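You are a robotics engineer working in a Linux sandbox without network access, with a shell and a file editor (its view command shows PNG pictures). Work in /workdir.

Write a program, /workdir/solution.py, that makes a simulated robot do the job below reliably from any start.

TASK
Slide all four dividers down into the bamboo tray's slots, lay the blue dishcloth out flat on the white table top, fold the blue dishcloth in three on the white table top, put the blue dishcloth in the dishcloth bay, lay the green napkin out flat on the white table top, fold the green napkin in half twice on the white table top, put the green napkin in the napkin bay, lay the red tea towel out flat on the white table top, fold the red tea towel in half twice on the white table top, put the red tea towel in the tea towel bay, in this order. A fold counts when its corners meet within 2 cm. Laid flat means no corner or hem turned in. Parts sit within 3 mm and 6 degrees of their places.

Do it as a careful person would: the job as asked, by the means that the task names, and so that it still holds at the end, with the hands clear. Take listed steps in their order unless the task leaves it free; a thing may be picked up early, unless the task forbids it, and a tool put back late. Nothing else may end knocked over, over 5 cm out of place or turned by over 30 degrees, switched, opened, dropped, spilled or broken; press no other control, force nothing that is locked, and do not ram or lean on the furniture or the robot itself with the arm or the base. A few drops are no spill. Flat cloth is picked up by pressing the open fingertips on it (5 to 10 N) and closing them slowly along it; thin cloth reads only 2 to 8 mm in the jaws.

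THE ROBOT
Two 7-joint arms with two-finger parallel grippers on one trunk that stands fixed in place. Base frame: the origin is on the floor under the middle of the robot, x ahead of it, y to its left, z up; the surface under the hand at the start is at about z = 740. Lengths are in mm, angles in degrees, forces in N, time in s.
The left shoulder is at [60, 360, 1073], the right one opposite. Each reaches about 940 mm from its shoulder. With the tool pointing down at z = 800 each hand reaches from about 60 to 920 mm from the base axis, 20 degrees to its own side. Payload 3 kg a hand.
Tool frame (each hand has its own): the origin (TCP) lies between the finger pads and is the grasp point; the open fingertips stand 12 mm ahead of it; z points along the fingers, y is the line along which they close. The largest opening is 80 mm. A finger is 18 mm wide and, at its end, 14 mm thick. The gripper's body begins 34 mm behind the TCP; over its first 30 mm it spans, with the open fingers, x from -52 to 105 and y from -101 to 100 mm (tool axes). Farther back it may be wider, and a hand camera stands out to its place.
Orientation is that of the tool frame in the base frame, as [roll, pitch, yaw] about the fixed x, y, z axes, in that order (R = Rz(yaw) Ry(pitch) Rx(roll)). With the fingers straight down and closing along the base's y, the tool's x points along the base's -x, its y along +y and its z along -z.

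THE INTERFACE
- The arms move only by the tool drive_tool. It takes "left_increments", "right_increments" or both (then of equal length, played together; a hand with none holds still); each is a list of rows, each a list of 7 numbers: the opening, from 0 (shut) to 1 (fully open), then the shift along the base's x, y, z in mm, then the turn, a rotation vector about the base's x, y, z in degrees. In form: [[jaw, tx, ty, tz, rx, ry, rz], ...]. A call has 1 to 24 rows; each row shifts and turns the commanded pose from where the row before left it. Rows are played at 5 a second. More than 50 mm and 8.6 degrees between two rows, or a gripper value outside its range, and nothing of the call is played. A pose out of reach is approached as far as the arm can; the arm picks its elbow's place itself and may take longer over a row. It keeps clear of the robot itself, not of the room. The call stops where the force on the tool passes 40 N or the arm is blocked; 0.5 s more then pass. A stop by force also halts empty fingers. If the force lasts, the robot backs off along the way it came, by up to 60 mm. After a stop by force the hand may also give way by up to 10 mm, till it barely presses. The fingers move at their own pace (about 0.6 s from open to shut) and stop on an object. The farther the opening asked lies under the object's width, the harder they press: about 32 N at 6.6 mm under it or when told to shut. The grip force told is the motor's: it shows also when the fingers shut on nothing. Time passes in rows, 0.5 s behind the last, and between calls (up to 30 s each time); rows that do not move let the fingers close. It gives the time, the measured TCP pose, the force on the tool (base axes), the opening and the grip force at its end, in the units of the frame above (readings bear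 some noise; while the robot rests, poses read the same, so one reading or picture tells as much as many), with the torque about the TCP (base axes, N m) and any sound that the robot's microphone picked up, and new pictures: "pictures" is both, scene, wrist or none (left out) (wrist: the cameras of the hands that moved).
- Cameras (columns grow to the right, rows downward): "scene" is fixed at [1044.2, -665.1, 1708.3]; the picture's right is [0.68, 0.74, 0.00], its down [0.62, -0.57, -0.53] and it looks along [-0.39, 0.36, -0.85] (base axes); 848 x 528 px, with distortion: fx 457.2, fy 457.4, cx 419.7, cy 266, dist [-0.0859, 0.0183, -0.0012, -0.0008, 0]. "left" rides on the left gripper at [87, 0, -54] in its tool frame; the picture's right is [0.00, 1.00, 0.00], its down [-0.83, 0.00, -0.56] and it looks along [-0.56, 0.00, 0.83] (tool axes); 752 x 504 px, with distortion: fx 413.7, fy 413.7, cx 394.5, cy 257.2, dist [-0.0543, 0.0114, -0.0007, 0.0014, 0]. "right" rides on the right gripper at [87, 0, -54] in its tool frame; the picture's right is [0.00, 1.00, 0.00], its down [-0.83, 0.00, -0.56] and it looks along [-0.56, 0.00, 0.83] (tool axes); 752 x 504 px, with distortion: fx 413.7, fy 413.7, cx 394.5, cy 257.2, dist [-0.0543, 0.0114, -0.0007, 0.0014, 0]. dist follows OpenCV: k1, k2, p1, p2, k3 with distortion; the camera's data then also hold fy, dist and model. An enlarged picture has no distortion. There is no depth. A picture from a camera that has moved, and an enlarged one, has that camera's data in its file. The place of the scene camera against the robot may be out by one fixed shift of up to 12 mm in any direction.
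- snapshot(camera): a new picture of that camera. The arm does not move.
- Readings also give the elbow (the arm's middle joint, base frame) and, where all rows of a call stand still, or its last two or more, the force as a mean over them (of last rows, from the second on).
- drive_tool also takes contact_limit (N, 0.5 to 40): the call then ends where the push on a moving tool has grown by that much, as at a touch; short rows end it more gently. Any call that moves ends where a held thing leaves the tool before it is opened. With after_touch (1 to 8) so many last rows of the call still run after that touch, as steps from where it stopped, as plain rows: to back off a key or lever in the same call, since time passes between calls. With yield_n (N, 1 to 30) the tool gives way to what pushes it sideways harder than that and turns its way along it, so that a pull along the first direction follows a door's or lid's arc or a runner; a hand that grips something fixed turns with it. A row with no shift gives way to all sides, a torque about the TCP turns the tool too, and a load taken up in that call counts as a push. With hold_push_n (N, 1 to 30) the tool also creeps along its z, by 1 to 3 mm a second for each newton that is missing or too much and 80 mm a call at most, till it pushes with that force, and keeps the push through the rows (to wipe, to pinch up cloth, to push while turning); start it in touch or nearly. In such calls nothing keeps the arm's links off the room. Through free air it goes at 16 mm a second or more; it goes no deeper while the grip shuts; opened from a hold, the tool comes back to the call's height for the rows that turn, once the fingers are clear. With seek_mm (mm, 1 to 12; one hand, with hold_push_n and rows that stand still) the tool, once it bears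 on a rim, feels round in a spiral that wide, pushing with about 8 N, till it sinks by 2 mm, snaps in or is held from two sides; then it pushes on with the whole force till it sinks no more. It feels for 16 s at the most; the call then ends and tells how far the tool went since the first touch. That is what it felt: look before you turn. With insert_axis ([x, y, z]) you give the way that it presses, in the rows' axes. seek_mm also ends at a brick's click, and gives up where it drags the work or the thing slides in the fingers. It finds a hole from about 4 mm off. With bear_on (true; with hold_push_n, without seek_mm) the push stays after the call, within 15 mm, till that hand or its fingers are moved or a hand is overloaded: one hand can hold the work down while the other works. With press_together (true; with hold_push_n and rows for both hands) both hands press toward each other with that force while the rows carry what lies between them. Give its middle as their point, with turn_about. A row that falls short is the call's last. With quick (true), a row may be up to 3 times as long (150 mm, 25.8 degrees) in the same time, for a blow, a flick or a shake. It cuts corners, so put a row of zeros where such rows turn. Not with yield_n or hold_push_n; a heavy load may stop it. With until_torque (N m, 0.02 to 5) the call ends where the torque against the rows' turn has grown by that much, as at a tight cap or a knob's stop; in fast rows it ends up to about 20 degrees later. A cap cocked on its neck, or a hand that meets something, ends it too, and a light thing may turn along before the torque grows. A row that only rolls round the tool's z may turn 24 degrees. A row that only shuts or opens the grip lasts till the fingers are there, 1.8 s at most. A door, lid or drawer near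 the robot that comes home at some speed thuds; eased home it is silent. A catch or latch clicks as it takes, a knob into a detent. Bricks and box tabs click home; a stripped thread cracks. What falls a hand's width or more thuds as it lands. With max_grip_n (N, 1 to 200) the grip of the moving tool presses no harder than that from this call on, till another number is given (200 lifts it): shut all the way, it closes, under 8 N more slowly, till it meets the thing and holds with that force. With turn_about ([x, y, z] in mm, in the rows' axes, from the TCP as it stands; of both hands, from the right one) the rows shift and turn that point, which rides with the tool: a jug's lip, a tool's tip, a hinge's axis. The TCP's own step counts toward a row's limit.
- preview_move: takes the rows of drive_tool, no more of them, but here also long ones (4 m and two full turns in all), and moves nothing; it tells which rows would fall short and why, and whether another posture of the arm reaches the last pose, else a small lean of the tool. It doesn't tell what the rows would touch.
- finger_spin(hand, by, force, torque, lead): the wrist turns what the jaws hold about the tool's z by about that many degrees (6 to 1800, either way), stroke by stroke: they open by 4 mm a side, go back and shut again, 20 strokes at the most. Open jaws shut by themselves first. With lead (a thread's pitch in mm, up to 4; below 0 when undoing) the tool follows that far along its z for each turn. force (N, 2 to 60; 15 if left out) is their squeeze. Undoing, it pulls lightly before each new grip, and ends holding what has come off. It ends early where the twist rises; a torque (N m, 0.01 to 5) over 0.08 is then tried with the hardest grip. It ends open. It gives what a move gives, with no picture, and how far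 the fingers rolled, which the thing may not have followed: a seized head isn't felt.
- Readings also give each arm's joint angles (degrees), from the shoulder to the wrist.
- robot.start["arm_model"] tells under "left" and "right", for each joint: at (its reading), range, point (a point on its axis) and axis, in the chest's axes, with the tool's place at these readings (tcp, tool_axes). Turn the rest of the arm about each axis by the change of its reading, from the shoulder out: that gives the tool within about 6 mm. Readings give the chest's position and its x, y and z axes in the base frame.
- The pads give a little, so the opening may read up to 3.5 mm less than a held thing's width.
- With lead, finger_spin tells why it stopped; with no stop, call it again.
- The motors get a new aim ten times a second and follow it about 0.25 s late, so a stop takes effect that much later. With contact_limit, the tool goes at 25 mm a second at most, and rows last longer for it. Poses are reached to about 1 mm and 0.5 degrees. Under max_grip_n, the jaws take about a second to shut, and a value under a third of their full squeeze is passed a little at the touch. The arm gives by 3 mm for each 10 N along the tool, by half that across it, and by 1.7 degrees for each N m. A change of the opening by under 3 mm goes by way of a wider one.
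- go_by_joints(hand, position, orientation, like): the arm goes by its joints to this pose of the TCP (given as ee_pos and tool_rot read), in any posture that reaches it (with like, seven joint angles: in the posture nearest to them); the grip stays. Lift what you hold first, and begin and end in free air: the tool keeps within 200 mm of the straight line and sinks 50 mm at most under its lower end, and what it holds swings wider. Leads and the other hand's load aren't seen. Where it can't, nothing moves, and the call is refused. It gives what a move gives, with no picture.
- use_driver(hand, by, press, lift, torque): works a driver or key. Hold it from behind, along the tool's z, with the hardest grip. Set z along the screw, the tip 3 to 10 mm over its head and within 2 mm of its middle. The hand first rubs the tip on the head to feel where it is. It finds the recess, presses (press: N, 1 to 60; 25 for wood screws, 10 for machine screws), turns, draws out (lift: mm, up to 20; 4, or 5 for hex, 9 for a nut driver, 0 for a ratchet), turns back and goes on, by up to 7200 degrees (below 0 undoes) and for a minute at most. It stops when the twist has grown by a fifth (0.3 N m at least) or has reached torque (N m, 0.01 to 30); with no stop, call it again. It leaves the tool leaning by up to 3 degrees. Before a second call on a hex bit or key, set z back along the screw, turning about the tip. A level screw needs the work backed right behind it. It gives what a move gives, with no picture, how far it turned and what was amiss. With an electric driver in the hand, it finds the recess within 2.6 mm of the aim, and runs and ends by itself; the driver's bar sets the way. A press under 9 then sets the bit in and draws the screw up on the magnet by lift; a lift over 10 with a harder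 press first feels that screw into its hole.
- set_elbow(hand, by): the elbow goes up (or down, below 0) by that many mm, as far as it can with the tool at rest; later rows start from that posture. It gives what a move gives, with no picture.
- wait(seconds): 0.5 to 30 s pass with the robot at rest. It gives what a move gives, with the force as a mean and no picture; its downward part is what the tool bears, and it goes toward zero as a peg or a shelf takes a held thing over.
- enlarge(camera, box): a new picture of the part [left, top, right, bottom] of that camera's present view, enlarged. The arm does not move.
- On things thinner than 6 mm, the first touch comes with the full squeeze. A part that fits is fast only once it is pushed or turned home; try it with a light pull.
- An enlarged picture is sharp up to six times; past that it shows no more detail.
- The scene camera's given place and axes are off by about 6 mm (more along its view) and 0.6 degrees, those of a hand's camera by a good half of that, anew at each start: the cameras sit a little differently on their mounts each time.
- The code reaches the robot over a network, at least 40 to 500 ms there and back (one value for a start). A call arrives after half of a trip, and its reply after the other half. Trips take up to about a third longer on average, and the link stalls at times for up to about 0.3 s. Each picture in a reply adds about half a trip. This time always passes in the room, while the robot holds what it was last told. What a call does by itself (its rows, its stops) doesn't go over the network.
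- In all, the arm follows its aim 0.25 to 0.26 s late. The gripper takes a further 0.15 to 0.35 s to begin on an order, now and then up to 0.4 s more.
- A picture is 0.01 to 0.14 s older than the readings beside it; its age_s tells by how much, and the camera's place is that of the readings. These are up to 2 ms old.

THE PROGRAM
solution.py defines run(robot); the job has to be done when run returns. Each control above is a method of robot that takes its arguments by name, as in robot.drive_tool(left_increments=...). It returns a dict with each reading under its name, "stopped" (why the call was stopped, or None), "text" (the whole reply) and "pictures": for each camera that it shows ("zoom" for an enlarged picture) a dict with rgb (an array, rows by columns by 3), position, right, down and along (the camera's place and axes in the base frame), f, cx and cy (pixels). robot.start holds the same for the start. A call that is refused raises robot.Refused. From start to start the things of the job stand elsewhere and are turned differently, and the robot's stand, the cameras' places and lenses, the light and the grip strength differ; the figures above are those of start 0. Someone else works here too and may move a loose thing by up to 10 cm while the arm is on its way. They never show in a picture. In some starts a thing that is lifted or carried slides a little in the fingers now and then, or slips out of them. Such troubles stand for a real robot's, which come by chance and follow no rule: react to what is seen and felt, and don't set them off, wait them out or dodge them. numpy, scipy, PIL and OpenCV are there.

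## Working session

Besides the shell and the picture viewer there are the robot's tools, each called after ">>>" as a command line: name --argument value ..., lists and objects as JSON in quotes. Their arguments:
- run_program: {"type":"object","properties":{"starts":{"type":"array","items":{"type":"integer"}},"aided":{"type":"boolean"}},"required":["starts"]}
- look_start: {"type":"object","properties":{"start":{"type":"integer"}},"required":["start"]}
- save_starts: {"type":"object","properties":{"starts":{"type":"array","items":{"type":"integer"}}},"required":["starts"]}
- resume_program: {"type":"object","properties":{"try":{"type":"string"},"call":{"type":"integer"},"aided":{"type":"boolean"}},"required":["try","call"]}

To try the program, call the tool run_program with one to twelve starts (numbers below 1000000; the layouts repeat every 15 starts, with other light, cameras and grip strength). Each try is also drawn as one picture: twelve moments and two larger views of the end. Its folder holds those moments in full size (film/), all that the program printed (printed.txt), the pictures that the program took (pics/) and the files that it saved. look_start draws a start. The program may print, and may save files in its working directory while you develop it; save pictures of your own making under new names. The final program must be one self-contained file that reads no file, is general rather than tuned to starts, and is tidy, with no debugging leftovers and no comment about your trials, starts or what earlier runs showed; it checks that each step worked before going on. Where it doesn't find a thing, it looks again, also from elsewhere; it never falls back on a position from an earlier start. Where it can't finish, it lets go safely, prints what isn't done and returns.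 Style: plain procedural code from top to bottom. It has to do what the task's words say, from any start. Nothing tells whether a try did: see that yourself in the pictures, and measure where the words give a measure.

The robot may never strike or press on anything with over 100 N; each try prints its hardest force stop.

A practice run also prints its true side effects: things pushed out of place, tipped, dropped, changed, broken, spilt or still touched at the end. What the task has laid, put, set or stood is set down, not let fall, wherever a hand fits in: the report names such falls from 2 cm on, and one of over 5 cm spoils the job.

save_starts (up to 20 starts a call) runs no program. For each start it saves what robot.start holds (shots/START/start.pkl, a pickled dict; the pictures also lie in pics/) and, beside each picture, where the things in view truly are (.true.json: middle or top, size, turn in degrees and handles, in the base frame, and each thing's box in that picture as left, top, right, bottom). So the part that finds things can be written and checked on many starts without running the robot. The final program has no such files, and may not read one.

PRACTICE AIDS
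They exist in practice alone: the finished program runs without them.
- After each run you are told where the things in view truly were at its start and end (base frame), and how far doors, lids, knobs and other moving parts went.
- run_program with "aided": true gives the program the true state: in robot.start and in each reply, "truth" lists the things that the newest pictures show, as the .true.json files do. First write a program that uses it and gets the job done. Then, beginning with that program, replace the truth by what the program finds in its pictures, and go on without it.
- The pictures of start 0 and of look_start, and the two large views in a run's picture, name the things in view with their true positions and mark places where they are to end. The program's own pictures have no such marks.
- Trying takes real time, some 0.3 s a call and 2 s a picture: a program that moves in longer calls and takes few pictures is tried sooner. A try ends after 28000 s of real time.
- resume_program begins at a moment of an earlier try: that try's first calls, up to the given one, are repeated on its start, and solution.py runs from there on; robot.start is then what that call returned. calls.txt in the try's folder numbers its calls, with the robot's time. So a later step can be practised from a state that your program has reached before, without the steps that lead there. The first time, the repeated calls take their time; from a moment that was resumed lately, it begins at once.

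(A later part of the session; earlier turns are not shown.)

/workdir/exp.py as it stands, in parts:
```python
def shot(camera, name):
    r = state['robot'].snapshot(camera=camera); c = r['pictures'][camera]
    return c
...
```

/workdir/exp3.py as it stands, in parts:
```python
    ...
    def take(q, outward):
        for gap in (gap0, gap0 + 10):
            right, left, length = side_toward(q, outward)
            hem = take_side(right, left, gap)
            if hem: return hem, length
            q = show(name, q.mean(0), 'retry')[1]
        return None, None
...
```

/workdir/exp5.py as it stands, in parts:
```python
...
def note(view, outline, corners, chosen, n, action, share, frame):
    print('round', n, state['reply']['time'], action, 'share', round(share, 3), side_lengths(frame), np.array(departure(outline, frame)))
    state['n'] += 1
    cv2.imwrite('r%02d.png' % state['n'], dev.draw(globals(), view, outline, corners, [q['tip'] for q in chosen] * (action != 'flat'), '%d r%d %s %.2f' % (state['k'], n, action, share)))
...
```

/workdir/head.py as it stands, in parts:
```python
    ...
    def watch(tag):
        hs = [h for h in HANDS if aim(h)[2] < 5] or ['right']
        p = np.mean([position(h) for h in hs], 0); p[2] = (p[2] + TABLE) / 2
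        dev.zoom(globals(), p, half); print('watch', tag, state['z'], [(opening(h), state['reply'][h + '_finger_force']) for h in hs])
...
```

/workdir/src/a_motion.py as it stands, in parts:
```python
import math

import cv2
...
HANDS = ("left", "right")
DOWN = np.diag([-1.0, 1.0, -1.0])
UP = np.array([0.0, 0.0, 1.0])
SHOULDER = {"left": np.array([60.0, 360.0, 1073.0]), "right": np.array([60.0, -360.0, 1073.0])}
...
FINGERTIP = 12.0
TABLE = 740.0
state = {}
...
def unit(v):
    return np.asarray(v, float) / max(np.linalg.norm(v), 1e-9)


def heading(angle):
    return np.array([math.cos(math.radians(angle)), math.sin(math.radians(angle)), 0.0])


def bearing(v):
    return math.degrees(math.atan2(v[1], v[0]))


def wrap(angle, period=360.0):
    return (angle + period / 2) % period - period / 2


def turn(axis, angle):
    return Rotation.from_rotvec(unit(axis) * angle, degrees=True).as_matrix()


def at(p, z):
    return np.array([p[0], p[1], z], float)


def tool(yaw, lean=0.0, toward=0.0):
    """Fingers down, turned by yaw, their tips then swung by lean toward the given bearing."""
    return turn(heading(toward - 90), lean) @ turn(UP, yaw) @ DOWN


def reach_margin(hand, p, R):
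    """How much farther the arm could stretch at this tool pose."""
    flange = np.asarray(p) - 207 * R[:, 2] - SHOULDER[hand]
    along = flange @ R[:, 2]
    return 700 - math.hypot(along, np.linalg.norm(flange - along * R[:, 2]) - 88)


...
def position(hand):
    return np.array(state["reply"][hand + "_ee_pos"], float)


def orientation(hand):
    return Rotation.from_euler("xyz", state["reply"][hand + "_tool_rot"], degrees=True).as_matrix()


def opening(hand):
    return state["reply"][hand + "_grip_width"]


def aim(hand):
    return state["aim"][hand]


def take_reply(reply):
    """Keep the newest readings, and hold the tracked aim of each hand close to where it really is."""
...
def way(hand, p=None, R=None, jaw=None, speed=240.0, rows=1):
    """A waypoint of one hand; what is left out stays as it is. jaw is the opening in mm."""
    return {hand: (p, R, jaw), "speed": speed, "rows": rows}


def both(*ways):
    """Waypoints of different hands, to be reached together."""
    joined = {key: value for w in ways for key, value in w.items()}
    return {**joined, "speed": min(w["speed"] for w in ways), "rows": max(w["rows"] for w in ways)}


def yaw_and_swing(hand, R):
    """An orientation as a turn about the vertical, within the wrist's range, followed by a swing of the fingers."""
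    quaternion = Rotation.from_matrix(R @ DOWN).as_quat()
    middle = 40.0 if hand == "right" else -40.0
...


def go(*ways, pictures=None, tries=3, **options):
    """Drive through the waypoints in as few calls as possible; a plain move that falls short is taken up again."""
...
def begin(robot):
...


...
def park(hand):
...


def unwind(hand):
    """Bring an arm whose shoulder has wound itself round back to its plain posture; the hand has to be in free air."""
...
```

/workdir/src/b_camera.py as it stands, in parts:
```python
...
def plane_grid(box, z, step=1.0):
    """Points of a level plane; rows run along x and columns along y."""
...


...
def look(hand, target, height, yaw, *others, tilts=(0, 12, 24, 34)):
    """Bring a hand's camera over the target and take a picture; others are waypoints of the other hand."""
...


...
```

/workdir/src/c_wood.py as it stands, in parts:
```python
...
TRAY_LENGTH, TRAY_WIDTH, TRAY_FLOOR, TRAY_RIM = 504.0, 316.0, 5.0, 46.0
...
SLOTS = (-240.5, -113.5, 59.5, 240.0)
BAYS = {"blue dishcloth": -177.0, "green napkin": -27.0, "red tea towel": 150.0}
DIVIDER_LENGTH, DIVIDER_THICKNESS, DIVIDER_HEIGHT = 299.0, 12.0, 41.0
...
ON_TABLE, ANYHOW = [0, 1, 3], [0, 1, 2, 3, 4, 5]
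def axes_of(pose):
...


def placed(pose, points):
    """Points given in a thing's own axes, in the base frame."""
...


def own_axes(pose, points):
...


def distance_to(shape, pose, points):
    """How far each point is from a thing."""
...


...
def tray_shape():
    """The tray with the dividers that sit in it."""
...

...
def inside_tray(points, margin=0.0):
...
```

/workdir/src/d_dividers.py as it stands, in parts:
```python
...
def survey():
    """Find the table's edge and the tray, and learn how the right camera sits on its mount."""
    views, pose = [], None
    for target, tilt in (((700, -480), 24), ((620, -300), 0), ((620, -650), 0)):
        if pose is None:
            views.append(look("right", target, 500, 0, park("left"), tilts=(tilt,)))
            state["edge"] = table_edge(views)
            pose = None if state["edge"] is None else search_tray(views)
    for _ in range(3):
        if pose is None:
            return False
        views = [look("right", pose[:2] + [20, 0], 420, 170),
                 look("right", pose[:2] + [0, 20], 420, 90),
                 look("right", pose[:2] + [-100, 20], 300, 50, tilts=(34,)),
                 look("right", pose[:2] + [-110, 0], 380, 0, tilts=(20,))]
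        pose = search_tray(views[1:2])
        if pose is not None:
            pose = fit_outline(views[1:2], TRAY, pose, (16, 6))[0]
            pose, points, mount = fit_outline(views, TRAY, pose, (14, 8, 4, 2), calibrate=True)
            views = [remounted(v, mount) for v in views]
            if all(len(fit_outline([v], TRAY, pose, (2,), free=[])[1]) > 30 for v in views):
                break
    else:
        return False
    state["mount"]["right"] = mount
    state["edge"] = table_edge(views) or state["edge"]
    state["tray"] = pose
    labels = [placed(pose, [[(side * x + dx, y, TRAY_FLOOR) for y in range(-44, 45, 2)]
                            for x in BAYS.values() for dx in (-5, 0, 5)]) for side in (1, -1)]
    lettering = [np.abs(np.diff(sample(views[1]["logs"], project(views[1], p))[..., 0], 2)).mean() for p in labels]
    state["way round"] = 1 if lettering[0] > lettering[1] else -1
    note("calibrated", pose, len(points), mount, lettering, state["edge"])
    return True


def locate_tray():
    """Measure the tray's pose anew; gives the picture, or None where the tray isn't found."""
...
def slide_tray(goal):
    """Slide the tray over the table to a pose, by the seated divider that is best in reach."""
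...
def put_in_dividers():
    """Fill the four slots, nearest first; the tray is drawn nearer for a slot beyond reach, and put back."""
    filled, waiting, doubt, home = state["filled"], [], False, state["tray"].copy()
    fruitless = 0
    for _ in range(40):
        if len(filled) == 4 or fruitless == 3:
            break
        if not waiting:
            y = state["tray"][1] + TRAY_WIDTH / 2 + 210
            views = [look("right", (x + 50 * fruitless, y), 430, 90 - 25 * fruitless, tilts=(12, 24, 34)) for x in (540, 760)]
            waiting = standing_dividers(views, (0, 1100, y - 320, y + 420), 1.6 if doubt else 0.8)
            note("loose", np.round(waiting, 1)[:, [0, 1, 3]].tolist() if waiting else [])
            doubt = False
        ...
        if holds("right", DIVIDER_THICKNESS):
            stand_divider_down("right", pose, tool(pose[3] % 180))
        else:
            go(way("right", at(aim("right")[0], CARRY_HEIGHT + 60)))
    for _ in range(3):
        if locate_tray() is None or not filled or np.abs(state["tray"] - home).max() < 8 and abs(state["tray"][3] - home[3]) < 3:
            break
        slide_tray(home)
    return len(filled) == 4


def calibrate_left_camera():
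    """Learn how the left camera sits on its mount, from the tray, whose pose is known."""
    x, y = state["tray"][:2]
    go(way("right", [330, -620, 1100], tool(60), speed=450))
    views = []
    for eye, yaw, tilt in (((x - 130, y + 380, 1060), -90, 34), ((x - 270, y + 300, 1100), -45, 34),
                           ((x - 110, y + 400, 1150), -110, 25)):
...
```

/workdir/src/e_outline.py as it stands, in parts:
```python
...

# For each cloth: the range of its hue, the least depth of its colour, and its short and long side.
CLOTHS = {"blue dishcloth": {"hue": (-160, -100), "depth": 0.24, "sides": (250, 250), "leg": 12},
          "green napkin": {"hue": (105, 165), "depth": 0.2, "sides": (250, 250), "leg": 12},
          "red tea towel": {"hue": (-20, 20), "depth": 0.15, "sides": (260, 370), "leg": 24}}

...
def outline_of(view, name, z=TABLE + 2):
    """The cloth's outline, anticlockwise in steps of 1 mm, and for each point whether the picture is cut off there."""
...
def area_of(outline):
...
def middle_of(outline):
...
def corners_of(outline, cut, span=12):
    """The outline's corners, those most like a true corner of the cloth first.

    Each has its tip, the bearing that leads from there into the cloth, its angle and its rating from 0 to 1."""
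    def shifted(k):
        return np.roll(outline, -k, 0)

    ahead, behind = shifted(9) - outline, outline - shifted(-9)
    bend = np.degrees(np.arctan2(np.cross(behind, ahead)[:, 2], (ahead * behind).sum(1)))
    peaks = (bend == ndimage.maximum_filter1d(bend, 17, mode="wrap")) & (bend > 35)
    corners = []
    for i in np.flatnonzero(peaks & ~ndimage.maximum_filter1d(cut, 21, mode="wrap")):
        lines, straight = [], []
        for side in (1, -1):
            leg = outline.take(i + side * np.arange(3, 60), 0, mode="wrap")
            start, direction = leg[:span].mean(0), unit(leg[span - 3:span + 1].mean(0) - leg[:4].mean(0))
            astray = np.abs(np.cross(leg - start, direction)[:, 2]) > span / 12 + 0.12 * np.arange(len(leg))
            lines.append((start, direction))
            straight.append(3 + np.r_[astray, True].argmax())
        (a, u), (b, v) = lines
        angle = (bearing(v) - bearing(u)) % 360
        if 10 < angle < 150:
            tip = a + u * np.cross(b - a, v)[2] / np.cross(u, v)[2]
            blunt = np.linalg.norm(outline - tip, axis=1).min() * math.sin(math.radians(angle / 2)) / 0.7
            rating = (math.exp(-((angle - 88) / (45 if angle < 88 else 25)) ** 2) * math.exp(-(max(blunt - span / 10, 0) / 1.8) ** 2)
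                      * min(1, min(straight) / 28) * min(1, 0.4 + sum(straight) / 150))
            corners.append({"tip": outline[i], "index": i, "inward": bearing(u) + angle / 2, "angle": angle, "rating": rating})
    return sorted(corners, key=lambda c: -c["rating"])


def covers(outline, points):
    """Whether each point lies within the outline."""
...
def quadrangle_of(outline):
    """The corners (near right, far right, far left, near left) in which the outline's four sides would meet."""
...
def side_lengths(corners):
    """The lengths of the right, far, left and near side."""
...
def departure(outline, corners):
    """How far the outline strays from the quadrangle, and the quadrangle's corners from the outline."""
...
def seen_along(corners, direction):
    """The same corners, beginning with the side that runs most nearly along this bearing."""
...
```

View /workdir/tmp/m.png

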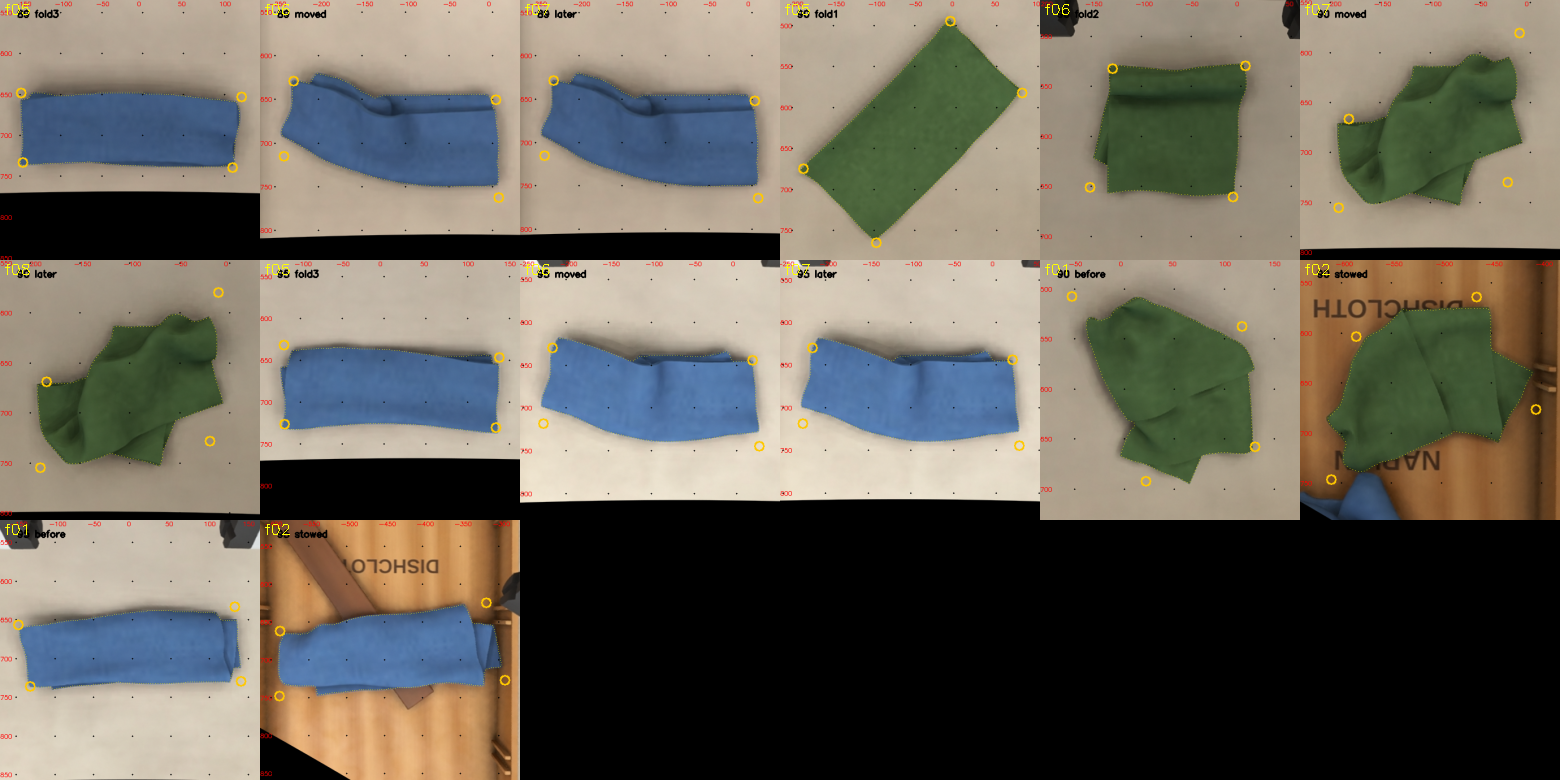

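```bash
cd /workdir && grep -h "pinch\|stretched" runs/027_start{86,87,92,93,94}/notes.txt | cut -c1-150 | head -30; cp -r src old/src_0200
cat > src/f_handling.py <<'EOF'


# ---------------------------------------------------------------- handling cloth

SIDE = {"left": 1, "right": -1}
OTHER = {"left": "right", "right": "left"}


def work_place(x, y=0.0):
    """A point of the table, with y counted from the line beside the tray on which the cloths are worked."""
    return np.array([x, np.clip(state["home"][1] + 505, -60, 60) + y, TABLE])


def reaching(hand, p, R):
    """The orientation R, leaning out no more than it must for the hand to reach p."""
    axis = heading(bearing(np.asarray(p) - SHOULDER[hand]) - 90)
    leans = np.arange(0, 71, 2.0)
    margins = [reach_margin(hand, p, turn(axis, lean) @ R) for lean in leans]
    return turn(axis, leans[np.argmax(np.minimum(margins, 8))]) @ R


def carry(hand, p, R, **pace):
    return way(hand, p, reaching(hand, p, R), **pace)


def has_cloth(hand):
    return aim(hand)[2] < 0.1 and 0.8 < opening(hand) < 40


def both_hold():
    return all(map(has_cloth, HANDS))


def see_cloth(name, near, height):
    """Look down on a cloth till all of it shows. Gives its outline, and where the picture cuts that off."""
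    for _ in range(3):
        hand = "left" if near[1] > 0 else "right"
        back = 0 if inside_tray(near) else 0.15 * height
        view = look(hand, near - [back, 0, 0], height, -180 * SIDE[hand], park(OTHER[hand]))
        outline, cut = outline_of(view, name)
        if outline is None or not cut.any():
            break
        near, height = at((outline.min(0) + outline.max(0)) / 2, TABLE), height + 40
    return outline, cut


def find_cloth(name, near, height=480):
    """As see_cloth, but a cloth that isn't there is sought all over the table. The outline is None if it is nowhere."""
    outline, cut = see_cloth(name, near, height)
    for place in (work_place(680, 300), work_place(680, -100), at(state["tray"], TABLE), work_place(900, 100)):
        if outline is None:
            outline, cut = see_cloth(name, place, 540)
    return outline, cut


def over(spot, R, height=0.0):
    """Where the TCP is when the fingertips' lowest edge stands this high over cloth at the spot."""
    edge = FINGERTIP * R[:, 2] - 9 * R[:, 0] * np.clip(R[2, 0] * 8, -1, 1)
    return at(spot, TABLE + 3 + height) - edge


def leaning(hand, spot, yaw, lean=0.0, most=24):
    """The orientation for a pinch, leaning only so that both fingertips stay level; None where the spot is out of reach."""
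    for change in sorted(range(-50, 19, 2), key=abs):
        R = tool(yaw, lean + change, yaw)
        if -most <= lean + change <= 23 and reach_margin(hand, over(spot, R, 28), R) > 2:
            return R
    return None


def press_on(poses, gaps, force):
    """Set the fingertips down on the cloth; poses gives each hand's spot and orientation. Gives whether they got there."""
    def above(height, **pace):
        return both(*[way(hand, over(spot, R, height), R, **pace) for hand, (spot, R) in poses.items()])

    for hand in poses:
        unwind(hand)
    go(both(*[carry(hand, over(spot, R, 80), R, jaw=gaps[hand], speed=450) for hand, (spot, R) in poses.items()],
            *[park(hand) for hand in HANDS if hand not in poses and not has_cloth(hand)]))
    if any(inside_tray(spot, 40) for spot, _ in poses.values()):
        go(above(9, speed=25), contact_limit=4)
    else:
        go(above(28, speed=140), above(6, speed=60))
    if any(np.linalg.norm((position(hand) - over(spot, R))[:2]) > 10 for hand, (spot, R) in poses.items()):
        note("press_on missed", [position(hand) - over(spot, R) for hand, (spot, R) in poses.items()])
        return False
    for _ in range(3):
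        go(both(*[way(hand, rows=5) for hand in poses]), hold_push_n=force)
        if all(state["reply"][hand + "_force"][2] > force / 3 for hand in poses):
            break
    return True


def pinch(poses, gaps, force=7):
    """Press the open fingertips on the cloth and close them slowly along it. Gives whether every hand got hold."""
    if press_on(poses, gaps, force):
        for _ in range(3):
            if not go(both(*[way(hand, jaw=0, rows=3) for hand in poses]), hold_push_n=force)["stopped"]:
                break
    note("pinch", {h: (gaps[h], position(h)[2], opening(h)) for h in poses})
    return all(map(has_cloth, poses))


def rise(hands, height=70):
    go(both(*[carry(hand, aim(hand)[0] + height * UP, aim(hand)[1], speed=200) for hand in hands]))


def let_go(hands, gap=60):
    if hands:
        go(both(*[way(hand, jaw=gap) for hand in hands]))
        rise(hands)


def release(hands, outward, gap):
    """Undo a pinch: the finger on the cloth's side stays where it is while the other one opens toward the bearing."""
    shifts = {hand: aim(hand)[1][:, 1] * (aim(hand)[1][:, 1] @ heading(outward)) * gap / 2 for hand in hands}
    go(both(*[way(hand, aim(hand)[0] + at(shifts[hand], 0), jaw=gap, rows=5) for hand in hands]),
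       both(*[way(hand, rows=2) for hand in hands]))
    if state["reply"]["stopped"]:
        go(both(*[way(hand, jaw=gap) for hand in hands]))
    rise(hands, 90)


def set_down_cloth():
    """Lower whatever cloth is still held to the table, and let go with both hands."""
    held = [hand for hand in HANDS if has_cloth(hand)]
    if held:
        floor = TABLE + 35 + TRAY_RIM * any(inside_tray(aim(hand)[0], 110) for hand in held)
        go(both(*[carry(hand, at(aim(hand)[0], min(floor, aim(hand)[0][2])), aim(hand)[1], speed=150) for hand in held]))
    let_go(HANDS)


def take_heap(outline):
    """Pinch a cloth somewhere well within its outline, clear of the tray's walls. Gives the hand that holds it, or None."""
    points, depths = inner_points(outline)
    walls = distance_to(tray_shape()[1:], state["tray"], points + 30 * UP)
    merit = (np.minimum(depths, 45) - 3 * np.maximum(42 - walls, 0) - 3 * np.maximum(state["edge"] + 45 - points[:, 0], 0)
             - np.linalg.norm(points - points.mean(0), axis=1) / 10)
    merits = {hand: merit - np.maximum(np.linalg.norm((points - SHOULDER[hand])[:, :2], axis=1) - 700, 0) ** 2 / 1000
              - 100 * (hand == "left") * inside_tray(points, 100) for hand in HANDS}
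    hand = max(HANDS, key=lambda h: merits[h].max())
    spot = points[merits[hand].argmax()]
    gap = 70 if walls[merits[hand].argmax()] > 65 else 44
    R = leaning(hand, spot, bearing(spot - SHOULDER[hand]) - 180 * SIDE[hand], most=34)
    if R is not None and pinch({hand: (spot, R)}, {hand: gap}):
        return hand
    let_go([hand], gap)
    return None


def clear_work_area(names):
    """Move those of these cloths aside that lie where another one is to be spread out."""
    for name, aside in zip(names[::-1], (work_place(670, 430), work_place(880, 350))):
        near = work_place(750, 250)
        for _ in range(3):
            outline, _ = find_cloth(name, near)
            if outline is None or outline[:, 1].min() > work_place(0, 235)[1] - 40 * (outline[:, 0].min() > 790):
                break
            shot("aside " + name, outline)
            near, hand = middle_of(outline), take_heap(outline)
            if hand:
                R, height = aim(hand)[1], TABLE + 0.75 * CLOTHS[name]["sides"][1]
                goal = aside if hand == "left" else work_place(680, 50)
                go(carry(hand, at(aim(hand)[0], height), R), carry(hand, at(goal, height), R), way(hand, rows=2),
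                   carry(hand, at(goal, TABLE + 45), R, speed=150))
                near = at(position(hand), TABLE)
                set_down_cloth()


def hem_leans(axis, span):
    """The yaw and lean of each hand at a hem that runs from the right one to the left one; close together, they lean apart."""
    room = np.interp(wrap(axis - 90) + 90, [0, 45, 90, 135, 180], [255, 175, 175, 195, 285])
    lean = np.clip((room - span) / 6, 0, 17)
    return {hand: (axis - 90 - 90 * SIDE[hand], lean * (1 - 0.3 * SIDE[hand] * heading(axis)[0])) for hand in HANDS}


def hold(span, middle, height, axis, tilt=0.0, **pace):
    """The waypoint at which a held hem lies along this axis, this high over the place of its middle.

    tilt swings the fingertips to the right of the axis."""
    ways = []
    for hand, (yaw, lean) in hem_leans(axis, span).items():
        R = turn(heading(axis), -tilt) @ tool(yaw, lean, yaw)
        ways.append(carry(hand, over(middle + SIDE[hand] * span / 2 * heading(axis), R, height), R, **pace))
    return both(*ways)


def swing(span, first, last, **pace):
    """Waypoints that take a held hem in small turns from one (middle, height, axis) to another."""
    count = max(math.ceil(abs(last[2] - first[2]) / 15), 1)
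    return [hold(span, *[a + (b - a) * k / count for a, b in zip(first, last)], **pace) for k in range(count + 1)]


def axis_from(right, left):
    return wrap(bearing(left - right) - 90) + 90
EOF
cat >> src/e_outline.py <<'EOF'


def inner_points(outline):
    """Points of the table within the outline, and how far in each of them is."""
    low, high = outline.min(0) - 4, outline.max(0) + 4
    grid = plane_grid((low[0], high[0], low[1], high[1]), TABLE, 2.0)
    depths = 2 * ndimage.distance_transform_edt(covers(outline, grid))
    return grid[depths > 0], depths[depths > 0]
EOF
cat > src/g_flatten.py <<'EOF'


# ---------------------------------------------------------------- laying a cloth out flat

# The ways to pinch a corner, as its depth from the tip and the fingers' gap: beside all its layers, or on the top one.
ASTRIDE, ON_TOP = (18, 60), (34, 42)


def is_flat(name, outline):
    short, long = CLOTHS[name]["sides"]
    corners = quadrangle_of(outline)
    misfit = min(np.abs(side_lengths(corners) - [a, b, a, b]).max() for a, b in ((short, long), (long, short)))
    astray, missing = departure(outline, corners)
    return (misfit < 14 and astray < 11 and missing < 9 and area_of(outline) > 0.975 * short * long
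            and corners[:, 0].min() > state["edge"] and first_fold_grip(name, outline) is not None)


def rated_corners(name, outline, cut, origin, shunned):
    """The outline's corners and its point farthest from the origin, each with its worth for a pinch.

    shunned lists places that promise less, each with a radius."""
    corners = corners_of(outline, cut, CLOTHS[name]["leg"])[:8]
    distances = np.linalg.norm((outline - origin)[:, :2], axis=1) * (outline[:, 0] > state["edge"] + 25)
    k = distances.argmax()
    if not cut[k]:
        around = outline.take(range(k - 35, k + 36), 0, mode="wrap").mean(0)
        corners.append({"tip": outline[k], "inward": bearing(around - outline[k]), "angle": 80, "rating": 0.08})
    for corner in corners:
        corner["misses"] = sum(np.linalg.norm((corner["tip"] - p)[:2]) < radius for p, radius in shunned)
        corner["worth"] = (corner["rating"] + 0.05) * 0.35 ** corner["misses"]
        corner["out"] = np.linalg.norm((corner["tip"] - origin)[:2]) / max(distances[k], 1)
    return corners


def corner_pose(hand, corner, style, toward=None):
    """The spot and orientation at which a hand pinches a corner, or None; toward is the yaw that leaves it untwisted."""
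    depth, gap = style
    depth += np.clip((88 - corner["angle"]) / 5, 0, 8) + 5 * min(corner["misses"], 2)
    spot = at(corner["tip"] + depth * heading(corner["inward"]), TABLE)
    middle = bearing(spot - SHOULDER[hand]) - 45 * SIDE[hand]
    toward = middle if toward is None else toward
    wanted = toward + wrap(corner["inward"] - toward)
    yaw = np.clip(wanted, max(middle - 155, -40 * SIDE[hand] - 175), min(middle + 155, -40 * SIDE[hand] + 175))
    R = leaning(hand, spot, yaw)
    on_table = spot[0] - abs(heading(yaw)[1]) * (gap / 2 + 7) > state["edge"] + 6 and not inside_tray(spot, 60)
    return (spot, R) if R is not None and on_table and abs(yaw - wanted) < 25 else None


def hands_fit(poses):
    """Whether both hands can stand at these spots without meeting."""
    if any(pose is None for pose in poses.values()):
        return False
    chord = at(poses["left"][0] - poses["right"][0], 0)
    facing = [-SIDE[hand] * unit(chord) @ R for hand, (_, R) in poses.items()]
    bulk = sum(max(55, 100 * abs(y) + 20 * abs(x), 115 * x + 30 * abs(y)) for x, y, _ in facing)
    arms = np.interp(bearing(chord), [0, 45, 90, 135, 180], [228, 111, 111, 168, 261])
    return 3 < bearing(chord) < 177 and np.linalg.norm(chord) > max(bulk, arms) + 15


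def like_a_side(name, distance):
    """How well a distance between two corners fits a side of the cloth, from 0 to 1; the long side counts for more."""
    return max(weight * math.exp(-((distance - side + 8) / 28) ** 2) for side, weight in zip(CLOTHS[name]["sides"], (0.6, 1.0)))


def best_pair(name, corners, style):
    """The two corners that promise most when taken with both hands, as {hand: (corner, pose)}; empty if none do."""
    best = (0.12, {})
    for right, left in itertools.permutations(corners, 2):
        distance, axis = np.linalg.norm(left["tip"] - right["tip"]), axis_from(right["tip"], left["tip"])
        merit = right["worth"] * left["worth"] * (0.2 + like_a_side(name, distance)) * (distance > 185)
        if merit > best[0]:
            poses = {"left": corner_pose("left", left, style, axis - 180), "right": corner_pose("right", right, style, axis)}
            if hands_fit(poses):
                best = (merit, {"left": (left, poses["left"]), "right": (right, poses["right"])})
    return best[1]


def best_single(corners, style):
    """The corner that promises most for one hand, as {hand: (corner, pose)}; empty if none does."""
    for corner in sorted(corners, key=lambda c: -c["worth"] * (0.3 + c["out"])):
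        for hand in sorted(HANDS, key=lambda h: np.linalg.norm(corner["tip"] - SHOULDER[h])):
            pose = corner_pose(hand, corner, style)
            if pose is not None and corner["worth"] > 0.04:
                return {hand: (corner, pose)}
    return {}


def best_partner(name, corners, style, holder, trust):
    """The corner that the free hand had best take; trust tells how surely the holder has a true corner."""
    hand, held = OTHER[holder], at(position(holder), TABLE)

    def merit(corner):
        distance = np.linalg.norm(corner["tip"] - held) + 12
        return corner["worth"] * (min(trust + 0.2, 1) * like_a_side(name, distance) + 0.4 * corner["out"] ** 2) * (distance > 150)

    for corner in sorted(corners, key=merit, reverse=True):
        ends = {hand: corner["tip"], holder: held}
        pose = corner_pose(hand, corner, style, axis_from(ends["right"], ends["left"]) - 90 - 90 * SIDE[hand])
        if merit(corner) > 0.004 and hands_fit({hand: pose, holder: (held, orientation(holder))}):
            return {hand: (corner, pose)}
    return {}


def hang_and_draw(name, hand):
    """Let the cloth hang from one hand, and draw it out over the table so that its other corners show; the hand keeps hold."""
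    length, tail = math.hypot(*CLOTHS[name]["sides"]) - 16, -102 * SIDE[hand]
    end, R = work_place(710, SIDE[hand] * (length - 170)), tool(tail)

    def place(back, height, **pace):
        return carry(hand, over(end + back * heading(tail), R, height), R, **pace)

    p, now, _ = aim(hand)
    go(both(carry(hand, at([max(p[0], state["edge"] + 70), p[1]], max(p[2], TABLE + 0.8 * length)), now), park(OTHER[hand])),
       place(length + 50, length + 40, speed=220), way(hand, rows=4))
    if has_cloth(hand):
        go(place(50, 34), place(0, 18, speed=150))


def stretch(name):
    """Lift the cloth with both hands and pull it straight between them. Gives their distance then."""
    short, long = CLOTHS[name]["sides"]
    right, left = aim("right")[0], aim("left")[0]
    span, top = np.linalg.norm((left - right)[:2]) - 6, (work_place(700), long + 5, 90)
    rise(HANDS, 90)
    if both_hold():
        go(*swing(span, (at((left + right) / 2, TABLE), 130, axis_from(right, left)), top), hold(span, *top, rows=2))
    if both_hold():
        before = position("left") - position("right")
        more = max(math.hypot(short, long) - 10 - span, 10) / 2
        go(both(*[way(hand, aim(hand)[0] + SIDE[hand] * more * heading(90), speed=25) for hand in HANDS]), contact_limit=2.5)
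        span += (position("left") - position("right") - before)[1] - 8
    note("stretched", round(np.linalg.norm((left - right)[:2])), round(span), [opening(h) for h in HANDS], (state["reply"]["stopped"] or "")[:70])
    watch("taut", 150)
    return span


def lay_by_hem(span, length):
    """Draw the hanging cloth down on the table, and let its held hem go past the near edge, where that falls open."""
    end = work_place(state["edge"] - 28)
    start = work_place(min(end[0] + length + 100, 880))
    go(hold(span, work_place(700), length + 10, 90), hold(span, start, length - 5, 90, speed=150),
       hold(span, start, length - 5, 90, rows=3), hold(span, end + [70, 0, 0], 32, 90, speed=200), hold(span, end, 8, 90, speed=150))
    laid = both_hold()
    if laid:
        let_go(HANDS)
        watch("laid", 110)
    return laid


def spread(name, span, hand):
    """Draw the hanging cloth out toward the far side, so that its lower corners show, and let go with one hand."""
    height = min(CLOTHS[name]["sides"][1], 290) - 20
    go(hold(span, work_place(530), height + 20, 90, speed=200), hold(span, work_place(530), height, 90, rows=2),
       hold(span, work_place(725), 36, 90, speed=200), hold(span, work_place(775), 12, 90, speed=150))
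    spread_out = both_hold()
    if spread_out:
        let_go([hand])
    return spread_out


def draw_smooth(name, outline):
    """Press the shut fingers on the far corners and draw the cloth away by them, which rolls out what lies behind."""
    short, long = CLOTHS[name]["sides"]
    corners, (points, depths) = quadrangle_of(outline), inner_points(outline)
    length = short if side_lengths(corners)[3] > (short + long) / 2 else long
    near_hem = min(bay_place(name)[0], 590) - short / 6 if CLOTHS[name]["thirds"] else state["edge"] + (30 if length == short else 18)
    poses, pulls = {}, {}
    for hand, corner in zip(HANDS, corners[[2, 1]]):
        spot = points[(np.linalg.norm(points - corner + [20, 14 * SIDE[hand], 0], axis=1) + 20 * np.maximum(12 - depths, 0)).argmin()]
        pulls[hand] = np.array([np.clip(near_hem + length - corner[0], 30, 150), 2 * SIDE[hand], 0])
        poses[hand] = (spot, reaching(hand, over(spot + pulls[hand], DOWN), tool(-90 * SIDE[hand])))
    if hands_fit(poses) and press_on(poses, dict.fromkeys(HANDS, 4), 4):
        go(both(*[way(hand, aim(hand)[0] + pulls[hand], speed=60) for hand in HANDS]), hold_push_n=4)
    note("drawn", pulls, state["reply"]["stopped"])
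    rise(HANDS)


def lay_out_flat(name, near):
    """Take the cloth by corner after corner till two of one side are held, and lay it down by them. Gives its outline, or None."""
    short, long = CLOTHS[name]["sides"]
    last, trust, taken, shunned, doubled, lays = None, {}, {}, [], False, 0
    for _ in range(70):
        held = [hand for hand in HANDS if has_cloth(hand)]
        if len(held) == 2:
            span, weaker = stretch(name), min(HANDS, key=trust.get)
            length = span + sum(taken.values())
            side = next((side for side in (short, long) if abs(length - side) < 25), None)
            doubled, shunned, near, last = short == long and length > 1.25 * long, [], work_place(620), None
            if both_hold() and side and lay_by_hem(span, short + long - side):
                last, lays = "laid", lays + 1
            elif both_hold() and spread(name, span, weaker):
                last, shunned = "spread", [(position(weaker), 70)]
            continue
        if held and last != "spread":
            hang_and_draw(name, held[0])
            last, shunned, doubled, near = "spread", [], False, at(position(held[0]), TABLE)
            continue
        if held:
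            hand, spot = OTHER[held[0]], position(held[0])
            outline, cut = outline_of(look(hand, (590, spot[1] + 270 * SIDE[hand]), 480, -180 * SIDE[hand]), name)
            corners = [] if outline is None else rated_corners(name, outline, cut, spot, shunned)
            style = ON_TOP if doubled else ASTRIDE
            chosen = best_partner(name, corners, style, held[0], trust[held[0]]) if len(shunned) < 4 else {}
            shot("partner %s %.2f" % (style, trust[held[0]]), outline, corners, [c["tip"] for c, _ in chosen.values()])
            if not chosen:
                set_down_cloth()
                last, shunned, near = None, [(spot, 70)], work_place(650)
                continue
        else:
            outline, cut = find_cloth(name, near)
            if outline is None or is_flat(name, outline):
                return outline
            near, share = middle_of(outline), area_of(outline) / short / long
            if last == "laid" and share > 0.55:
                shot("draw %.2f" % share, outline)
                draw_smooth(name, outline)
                last, near = "drawn", near + [60, 0, 0]
                continue
            if last == "drawn" and share > 0.95:
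                shot("wait %.2f" % share, outline)
                take_reply(state["robot"].wait(seconds=8))
                last = None
                continue
            corners = rated_corners(name, outline, cut, near, shunned)
            style = ON_TOP if lays % 2 and share < 0.55 else ASTRIDE
            chosen = (last != "laid" and best_pair(name, corners, style)) or best_single(corners, style)
            shot("take %s %.2f" % (style, share), outline, corners, [c["tip"] for c, _ in chosen.values()])
            last = None
            if not chosen:
                hand = take_heap(outline)
                trust[hand], taken[hand] = 0, 35
                continue
        pinch({hand: pose for hand, (_, pose) in chosen.items()}, dict.fromkeys(chosen, style[1]))
        for hand, (corner, (spot, _)) in chosen.items():
            trust[hand], taken[hand] = corner["rating"] + 0.25 * len(held), 5 + 0.7 * np.linalg.norm(corner["tip"] - spot)
            shunned += [(corner["tip"], 15)] * (not has_cloth(hand))
        let_go([hand for hand in chosen if not has_cloth(hand)], style[1])
    set_down_cloth()
    return None
EOF
cat > src/h_folding.py <<'EOF'


# ---------------------------------------------------------------- folding a cloth and putting it in its bay

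FARTHEST_BAY = 782.0


def bay_place(name, inward=TRAY_WIDTH / 2, z=TABLE):
    """A point on the middle line of the cloth's bay, this far in from the outside of the tray's left wall."""
    return placed(state["tray"], [BAYS[name][0] * state["way round"], TRAY_WIDTH / 2 - inward, z - TABLE])


def grip_across(corners, share):
    """The poses for pinching a cloth at its left and right side, this share of the way along it; None if out of reach."""
    right, left = corners[0] + share * (corners[1] - corners[0]), corners[3] + share * (corners[2] - corners[3])
    axis = axis_from(right, left)
    spots = {"left": at(left - 11 * heading(axis), TABLE), "right": at(right + 11 * heading(axis), TABLE)}
    leans = hem_leans(axis, np.linalg.norm(spots["left"] - spots["right"]))
    poses = {hand: (spot, leaning(hand, spot, *leans[hand])) for hand, spot in spots.items()}
    return poses if -15 < axis < 195 and all(R is not None for _, R in poses.values()) else None


def first_fold_grip(name, outline):
    """The poses for pinching a flat cloth to fold it along its long sides; None where it lies badly for that."""
    corners, (short, long) = quadrangle_of(outline), CLOTHS[name]["sides"]
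    if CLOTHS[name]["thirds"]:
        return grip_across(corners, 2 / 3) if abs(axis_from(*corners[[0, 3]]) - 90) < 25 else None
    turned = [np.roll(corners, k, 0) for k in (0, 1, -1)]
    grips = [grip_across(c, 1 / 2) for c in turned if side_lengths(c)[3] > long - 30]
    return next((grip for grip in grips if grip), None)


def take_across(poses, gap, force):
    """Pinch with both hands. Gives the span, the middle and the axis of the line between them, or None."""
    if poses and pinch(poses, dict.fromkeys(HANDS, gap), force):
        left, right = poses["left"][0], poses["right"][0]
        return np.linalg.norm(left - right) - 2, (left + right) / 2, axis_from(right, left)
    let_go(HANDS, gap)
    return None


def fold_in_three(name, outline, gap):
    """Carry the line two thirds of the way in over to the near hem, so that the cloth lies in three layers."""
    line = take_across(first_fold_grip(name, outline), gap, 8)
    if line:
        span, middle, axis = line
        third = CLOTHS[name]["sides"][0] / 3
        radius = third - gap / 2
        arc = ((15 - third, 18), (-0.4 * radius, 0.7 * radius), (0.3 * radius, 0.75 * radius), (0.75 * radius, 0.5 * radius), (radius - 3, 13))
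        go(*[hold(span, middle + (third + s) * heading(axis + 90), height, axis, speed=80) for s, height in arc])
        watch("thirds", 80)
        if both_hold():
            release(HANDS, axis + 90, gap)
        else:
            set_down_cloth()


def fold_in_half(line, length, gap, crease, axis, tilt):
    """Lift the cloth by its middle line till both halves hang, and draw them down on the table, crease first."""
    span, middle, first_axis = line
    free, back = (length - gap) / 2, heading(axis - 90)
    drag = 45 + tilt
    go(*swing(span, (middle, free + 25, first_axis), (crease + (free + drag) * back, free + 25, axis), speed=130),
       hold(span, crease + (free + drag) * back, free + 15, axis, tilt, rows=4))
    watch("lifted", 80)
    if both_hold():
        path = ((free + drag - 25, free - 10, 1), (free / 2 + drag / 2 + 10, free / 2 + 5, 1), (40, 25, 0.3), (0, 7, 0))
        go(*[hold(span, crease + s * back, height, axis, share * tilt, speed=120) for s, height, share in path])
        watch("down", 60)
    if both_hold():
        release(HANDS, axis + 90, gap)
    else:
        set_down_cloth()


def fold_once(name, outline, gap):
    """Fold a flat cloth into a strip that lies aslant, so that both hands fit at its middle. Gives where it is then."""
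    short, middle = CLOTHS[name]["sides"][0], work_place(665, 20)
    line = take_across(first_fold_grip(name, outline), gap, 8)
    if line:
        fold_in_half(line, short, gap, middle - (short / 4 - gap / 2) * heading(-45), 45, 0)
    return middle


def fold_again(name, outline, gap):
    """Fold the strip in half, so that its tail lies in line with the bay. Gives where it is then."""
    long = CLOTHS[name]["sides"][1]
    tail = work_place(min(bay_place(name)[0], FARTHEST_BAY), 0.35 * long - 120)
    line = take_across(grip_across(seen_along(quadrangle_of(outline), 45), 1 / 2), gap, 9)
    if line:
        fold_in_half(line, long, gap, tail - (long - gap) / 2 * heading(45), 135, 28)
    return tail - long / 4 * heading(45)


def take_crease(edge, inward):
    """Pinch a folded cloth at the middle of its last crease: one finger rests on it, the other pushes the crease to that."""
    gap, u = 40, heading(inward)
    if press_on({"right": (edge + 12 * u, tool(inward - 90))}, {"right": gap}, 3):
        p = aim("right")[0]
        go(way("right", jaw=gap * 7 / 8), way("right", p + 14 * u, jaw=0, rows=7), way("right", p + 16 * u),
           way("right", rows=2), hold_push_n=3)
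    note("crease", position("right"), opening("right"), state["reply"]["stopped"])
    return has_cloth("right")


def tow(name, inward, trail):
    """Tow the held cloth over the table and the tray's wall into its bay; the hand turns as the cloth trails behind it."""
    p, R, _ = aim("right")
    offset, tail = yaw_and_swing("right", R)[0] - inward, at(p, 0) + trail * heading(inward)
    end = TRAY_WIDTH / 2 + 0.45 * trail + 5
    entry = np.clip(TRAY_WIDTH / 2 - own_axes(state["tray"], p)[1] + 10, -90, -30)
    profile = ((entry, p[2] - TABLE + 18), (-25, 90), (30, 90), (0.6 * end, 63), (end - 25, 38), (end, 24))
    ways, p = [way("right", p + 12 * UP, speed=60)], p + 12 * UP
    for goal in [bay_place(name, depth, TABLE + height) for depth, height in profile]:
        for p in np.linspace(p, goal, 1 + math.ceil(np.linalg.norm(goal - p) / 23))[1:]:
            tail = at(p, 0) + trail * unit(tail - at(p, 0))
            ways.append(way("right", p, tool(bearing(tail - p) + offset), speed=120))
    go(*ways)
    watch("towed", 70)


def put_in_bay(name, near):
    """Bring the bay within reach, and tow the folded cloth into it."""
    if locate_tray() is not None and bay_place(name)[0] > FARTHEST_BAY + 10:
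        slide_tray(state["tray"] - [bay_place(name)[0] - FARTHEST_BAY, 0, 0, 0, 0, 0])
        locate_tray()
    outline, _ = find_cloth(name, near, 380)
    if outline is None:
        return
    corners = seen_along(quadrangle_of(outline), 65)
    edge, tail = at(corners[[0, 3]].mean(0), TABLE), at(corners[[1, 2]].mean(0), TABLE)
    inward, length = bearing(tail - edge), np.linalg.norm(tail - edge)
    if CLOTHS[name]["thirds"]:
        if pinch({"right": (edge + 20 * heading(inward), tool(inward))}, {"right": 80}, 9):
            tow(name, inward, length - 20)
        let_go(["right"], 50)
    else:
        if take_crease(edge, inward):
            tow(name, inward, length - 30)
        release(["right"], state["tray"][3] - 90, 40)


def fits_size(outline, width, length, slack):
    """Whether an outline is a rectangle of this size, closely enough for the corners of its layers to meet."""
    corners = quadrangle_of(outline)
    sides = side_lengths(corners)
    misfits = [sides - [a, b, a, b] for a, b in ((width, length), (length, width))]
    return any(-20 * slack < m.min() and m.max() < 14 * slack for m in misfits) and max(departure(outline, corners)) < 14 * slack


def stage_of(name, outline, slack):
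    """How far a cloth has come, as far as its outline tells."""
    short, long = CLOTHS[name]["sides"]
    folded = (short / 3, long) if CLOTHS[name]["thirds"] else (short / 2, long / 2)
    if inside_tray(outline).any():
        in_bay = (np.abs((outline - bay_place(name)) @ axes_of(state["tray"]))[:, :2] < [BAYS[name][1] / 2 + 8, 156]).all()
        return "in its bay" if in_bay and fits_size(outline, *folded, slack + 0.4) else "crumpled"
    if fits_size(outline, *folded, slack):
        return "folded"
    if fits_size(outline, short / 2, long, slack - 0.2):
        return "folded once"
    return "flat" if is_flat(name, outline) else "crumpled"


def put_away(name):
    """Lay a cloth flat, fold it and put it in its bay. A step that fails is repeated; a spoilt fold is begun anew."""
    stages = ["crumpled", "flat"] + ["folded once"] * (not CLOTHS[name]["thirds"]) + ["folded", "in its bay"]
    stage, near, repeats, setbacks = "crumpled", work_place(700, 250), 0, 0
    while stage != "in its bay" and setbacks < 6:
        if stage == "crumpled":
            outline = lay_out_flat(name, near)
        else:
            if stage == "folded":
                put_in_bay(name, near)
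                near = bay_place(name)
            elif stage == "folded once":
                near = fold_again(name, outline, 56 + 7 * repeats)
            elif CLOTHS[name]["thirds"]:
                fold_in_three(name, outline, 42 + 5 * repeats)
            else:
                near = fold_once(name, outline, 42 + 5 * repeats)
            outline, _ = find_cloth(name, near, 400)
        if outline is None:
            break
        shown, near = stage_of(name, outline, 1 + 0.12 * setbacks), middle_of(outline)
        shot("%s > %s" % (stage, shown), outline, marks=quadrangle_of(outline), fold=True)
        if shown == stages[stages.index(stage) + 1]:
            stage, repeats = shown, 0
        elif shown == stage and repeats < 2:
            repeats += 1
        else:
            stage, repeats, setbacks = "crumpled", 0, setbacks + 1
    return stage
EOF
cat > src/i_run.py <<'EOF'


# ---------------------------------------------------------------- the job

def do_job(undone):
    """Work through the job in its order, striking each step that is done from the list."""
    if not survey():
        return
    state["home"] = state["tray"].copy()
    filled = put_in_dividers()
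    put_tray_back()
    if not filled:
        return
    undone.pop(0)
    calibrate_left_camera()
    names = list(CLOTHS)
    for k, name in enumerate(names):
        clear_work_area(names[k + 1:])
        if put_away(name) != "in its bay":
            break
        undone.pop(0)
    put_tray_back()


def run(robot):
    begin(robot)
    undone = ["slide the dividers into the tray's slots"] + [f"lay out and fold the {name} and put it in its bay" for name in CLOTHS]
    try:
        do_job(undone)
    except robot.Refused as refusal:
        print("Stopped, since a move was refused:", refusal)
    set_down_cloth()
    go(both(*map(park, HANDS)))
    for step in undone:
        print("Not done:", step)
EOF
python3 - <<'EOF'
import re
def sub(f, a, b, n=1):
    s = open(f).read(); assert s.count(a) >= 1, (f, a); open(f, 'w').write(s.replace(a, b))
sub('src/a_motion.py', 'import math\n', 'import itertools\nimport math\n')
sub('src/c_wood.py', 'BAYS = {"blue dishcloth": -177.0, "green napkin": -27.0, "red tea towel": 150.0}', 'BAYS = {"blue dishcloth": (-177.0, 115.0), "green napkin": (-27.0, 161.0), "red tea towel": (150.0, 168.0)}')
sub('src/d_dividers.py', 'for x in BAYS.values() for dx', 'for x, _ in BAYS.values() for dx')
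sub('src/d_dividers.py', '''    """Fill the four slots, nearest first; the tray is drawn nearer for a slot beyond reach, and put back."""
    filled, waiting, doubt, home = state["filled"], [], False, state["tray"].copy()
    fruitless = 0
''', '''    """Fill the four slots, nearest first; the tray is drawn nearer for a slot beyond reach."""
    filled, waiting, doubt, fruitless = state["filled"], [], False, 0
''')
sub('src/d_dividers.py', '''    for _ in range(3):
        if locate_tray() is None or not filled or np.abs(state["tray"] - home).max() < 8 and abs(state["tray"][3] - home[3]) < 3:
            break
        slide_tray(home)
    return len(filled) == 4
''', '''    return len(filled) == 4


def put_tray_back():
    for _ in range(3):
        if not state["filled"] or locate_tray() is None or (np.abs(state["tray"] - state["home"])[ON_TABLE] < [8, 8, 3]).all():
            break
        slide_tray(state["home"])
''')
sub('src/e_outline.py', '''# For each cloth: the range of its hue, the least depth of its colour, and its short and long side.
CLOTHS = {"blue dishcloth": {"hue": (-160, -100), "depth": 0.24, "sides": (250, 250), "leg": 12},
          "green napkin": {"hue": (105, 165), "depth": 0.2, "sides": (250, 250), "leg": 12},
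          "red tea towel": {"hue": (-20, 20), "depth": 0.15, "sides": (260, 370), "leg": 24}}''',
'''# For each cloth: the range of its hue, the least depth of its colour, its short and long side, the length of outline
# that gives a hem's direction, and whether it is to be folded in three rather than in half twice.
CLOTHS = {"blue dishcloth": {"hue": (-160, -100), "depth": 0.24, "sides": (250, 250), "leg": 12, "thirds": True},
          "green napkin": {"hue": (105, 165), "depth": 0.2, "sides": (250, 250), "leg": 12, "thirds": False},
          "red tea towel": {"hue": (-20, 20), "depth": 0.15, "sides": (260, 370), "leg": 24, "thirds": False}}''')
sub('src/e_outline.py', '{"tip": outline[i], "index": i, "inward"', '{"tip": outline[i], "inward"')
EOF
cat > build.py <<'EOF'
"""Builds the self-contained program from src/, without the development lines."""
import glob, re, sys, ast
text = ''.join(open(f).read() for f in sorted(glob.glob('/workdir/src/*.py')))
text = ''.join(l for l in text.splitlines(True) if not re.match(r'\s*(note|shot|watch)\(', l))
tree = ast.parse(text)
names = [n.name for n in tree.body if isinstance(n, ast.FunctionDef)] + [t.id for n in tree.body if isinstance(n, ast.Assign) for t in ast.walk(n.targets[0]) if isinstance(t, ast.Name)]
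print('unused:', [n for n in names if len(re.findall(r'\b%s\b' % n, text)) < 2], 'twice:', {n for n in names if names.count(n) > 1}, 'lines', text.count('\n'))
open(sys.argv[1] if len(sys.argv) > 1 else '/workdir/final.py', 'w').write(text)
EOF
python3 build.py; python3 -m pyflakes final.py 2>&1 | head
```

```text
[37] pinch [42] 0 [757.3   7.4] [757.2   7.1   5.    6.1] 7.3
[46] pinch [42, 42] 0 [754.4   7.6 763.7   5.7] [754.6   7.7   1.3  33.  763.9   5.3   2.8  33. ] 3.7
[48] stretched 216 235 [(1.3, 33.4, -2.4), (2.9, 32.7, 2.7)] stopped in row 5 (right hand): the force on the tool changed
[57] pinch [42] 0 [766.3   8. ] [766.6   6.4   4.1  33. ] 3.3
[66] pinch [np.int64(42), np.int64(42)] 0 [758.2   6.4 756.3   6.7] [758.2   8.    6.3   7.5 756.1   6.3   0.1  25.1] 7.1
[73] pinch [np.int64(52)] 0 [754.5   6.7] [754.7   6.5   2.2  25.2] 2.7
[82] pinch [42] 0 [755.1   7.3] [755.2   7.8   5.    3.2] 7.3
[91] pinch [42] 0 [754.8   7.7] [755.5   7.5   6.    6.3] 7.1
[101] pinch [42, 42] 1 [763.9   5.2 753.9   7. ] [764.2   6.8   3.2  33.3 754.1   6.7   2.4  25.6] 3.5
[103] stretched 184 212 [(3.2, 32.7, -1.4), (2.2, 24.9, 1.8)] stopped in row 6 (left hand): the force on the tool changed 
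[36] pinch [42] 0 [754.3   5.5] [754.    5.1   2.7   2.7] 3.5
[49] pinch [42, 42] 2 [754.2   5.9 763.9   5.5] [754.7   0.7   3.4   2.7 756.7   2.1   2.6  33.9] 7.1
[51] stretched 288 401 [(2.9, 0.1, 0.3), (2.3, 32.7, -0.7)] 
[62] pinch [42, 42] 0 [754.6   6.8 754.8   7.1] [754.5   7.1  17.    0.  754.7   6.1   3.6   6.2] 3.7
[65] stretched 272 401 [(2.6, 0.0, 1.2), (3.3, 5.7, -0.2)] 
[74] pinch [42] 0 [754.5   6.6] [754.7   6.2   2.1   0. ] 3.0
[83] pinch [np.int64(52), np.int64(52)] 0 [755.5   5.3 754.    6.9] [755.9   6.4   2.6  12.8 754.1   6.4   4.7  12.7] 4.5
[85] stretched 230 396 [(2.7, 2.4, -0.6), (4.5, 12.5, 0.1)] 
[94] pinch [42, 42] 0 [754.7   6.4 754.7   5.2] [754.6   7.8   1.8   0.  754.4   7.9   2.4  39.9] 4.9
[97] stretched 165 403 [(2.0, 0.1, -0.4), (2.9, 2.8, 0.4)] 
[106] pinch [42, 42] 0 [754.    7.2 755.    6.7] [754.1   4.9   2.4  35.7 755.2   6.2  11.5  29.3] 3.0
[108] stretched 223 356 [(2.3, 35.9, -2.3), (11.1, 27.4, 1.0)] stopped in row 16 (right hand): the force on the tool change
[36] pinch [42] 0 [756.2   6.6] [756.7   8.5   4.8   7.8] 7.0
[45] pinch [42] 0 [754.6   7.6] [754.8   7.8   0.   25.7] 3.0
[52] pinch [np.int64(52)] 0 [754.2   7.5] [754.4   8.1   5.    4.2] 7.6
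[67] pinch [np.int64(42), np.int64(42)] 1 [756.2   6.  755.9   6.5] [756.2   7.3   6.4   4.4 756.3   6.3   4.9  32.9] 9.4
[69] stretched 205 229 [(1.8, 33.1, -2.9), (4.2, 33.3, 2.3)] stopped in row 5 (left hand): the force on the tool changed 
[79] pinch [42, 42] 0 [754.    7.5 755.8   6.9] [754.1   6.6   2.5  33.3 755.9   6.8   6.1  12.4] 7.6
[81] stretched 313 400 [(2.5, 32.9, -2.6), (2.5, 32.5, 1.0)] 
[89] pinch [42, 42] 0 [754.2   5.7 753.7   8.6] [754.4   8.9   2.6  32.7 753.7   5.2   2.5  33. ] 2.6
unused: [] twice: set() lines 1664
python3.13: No module named pyflakes
```

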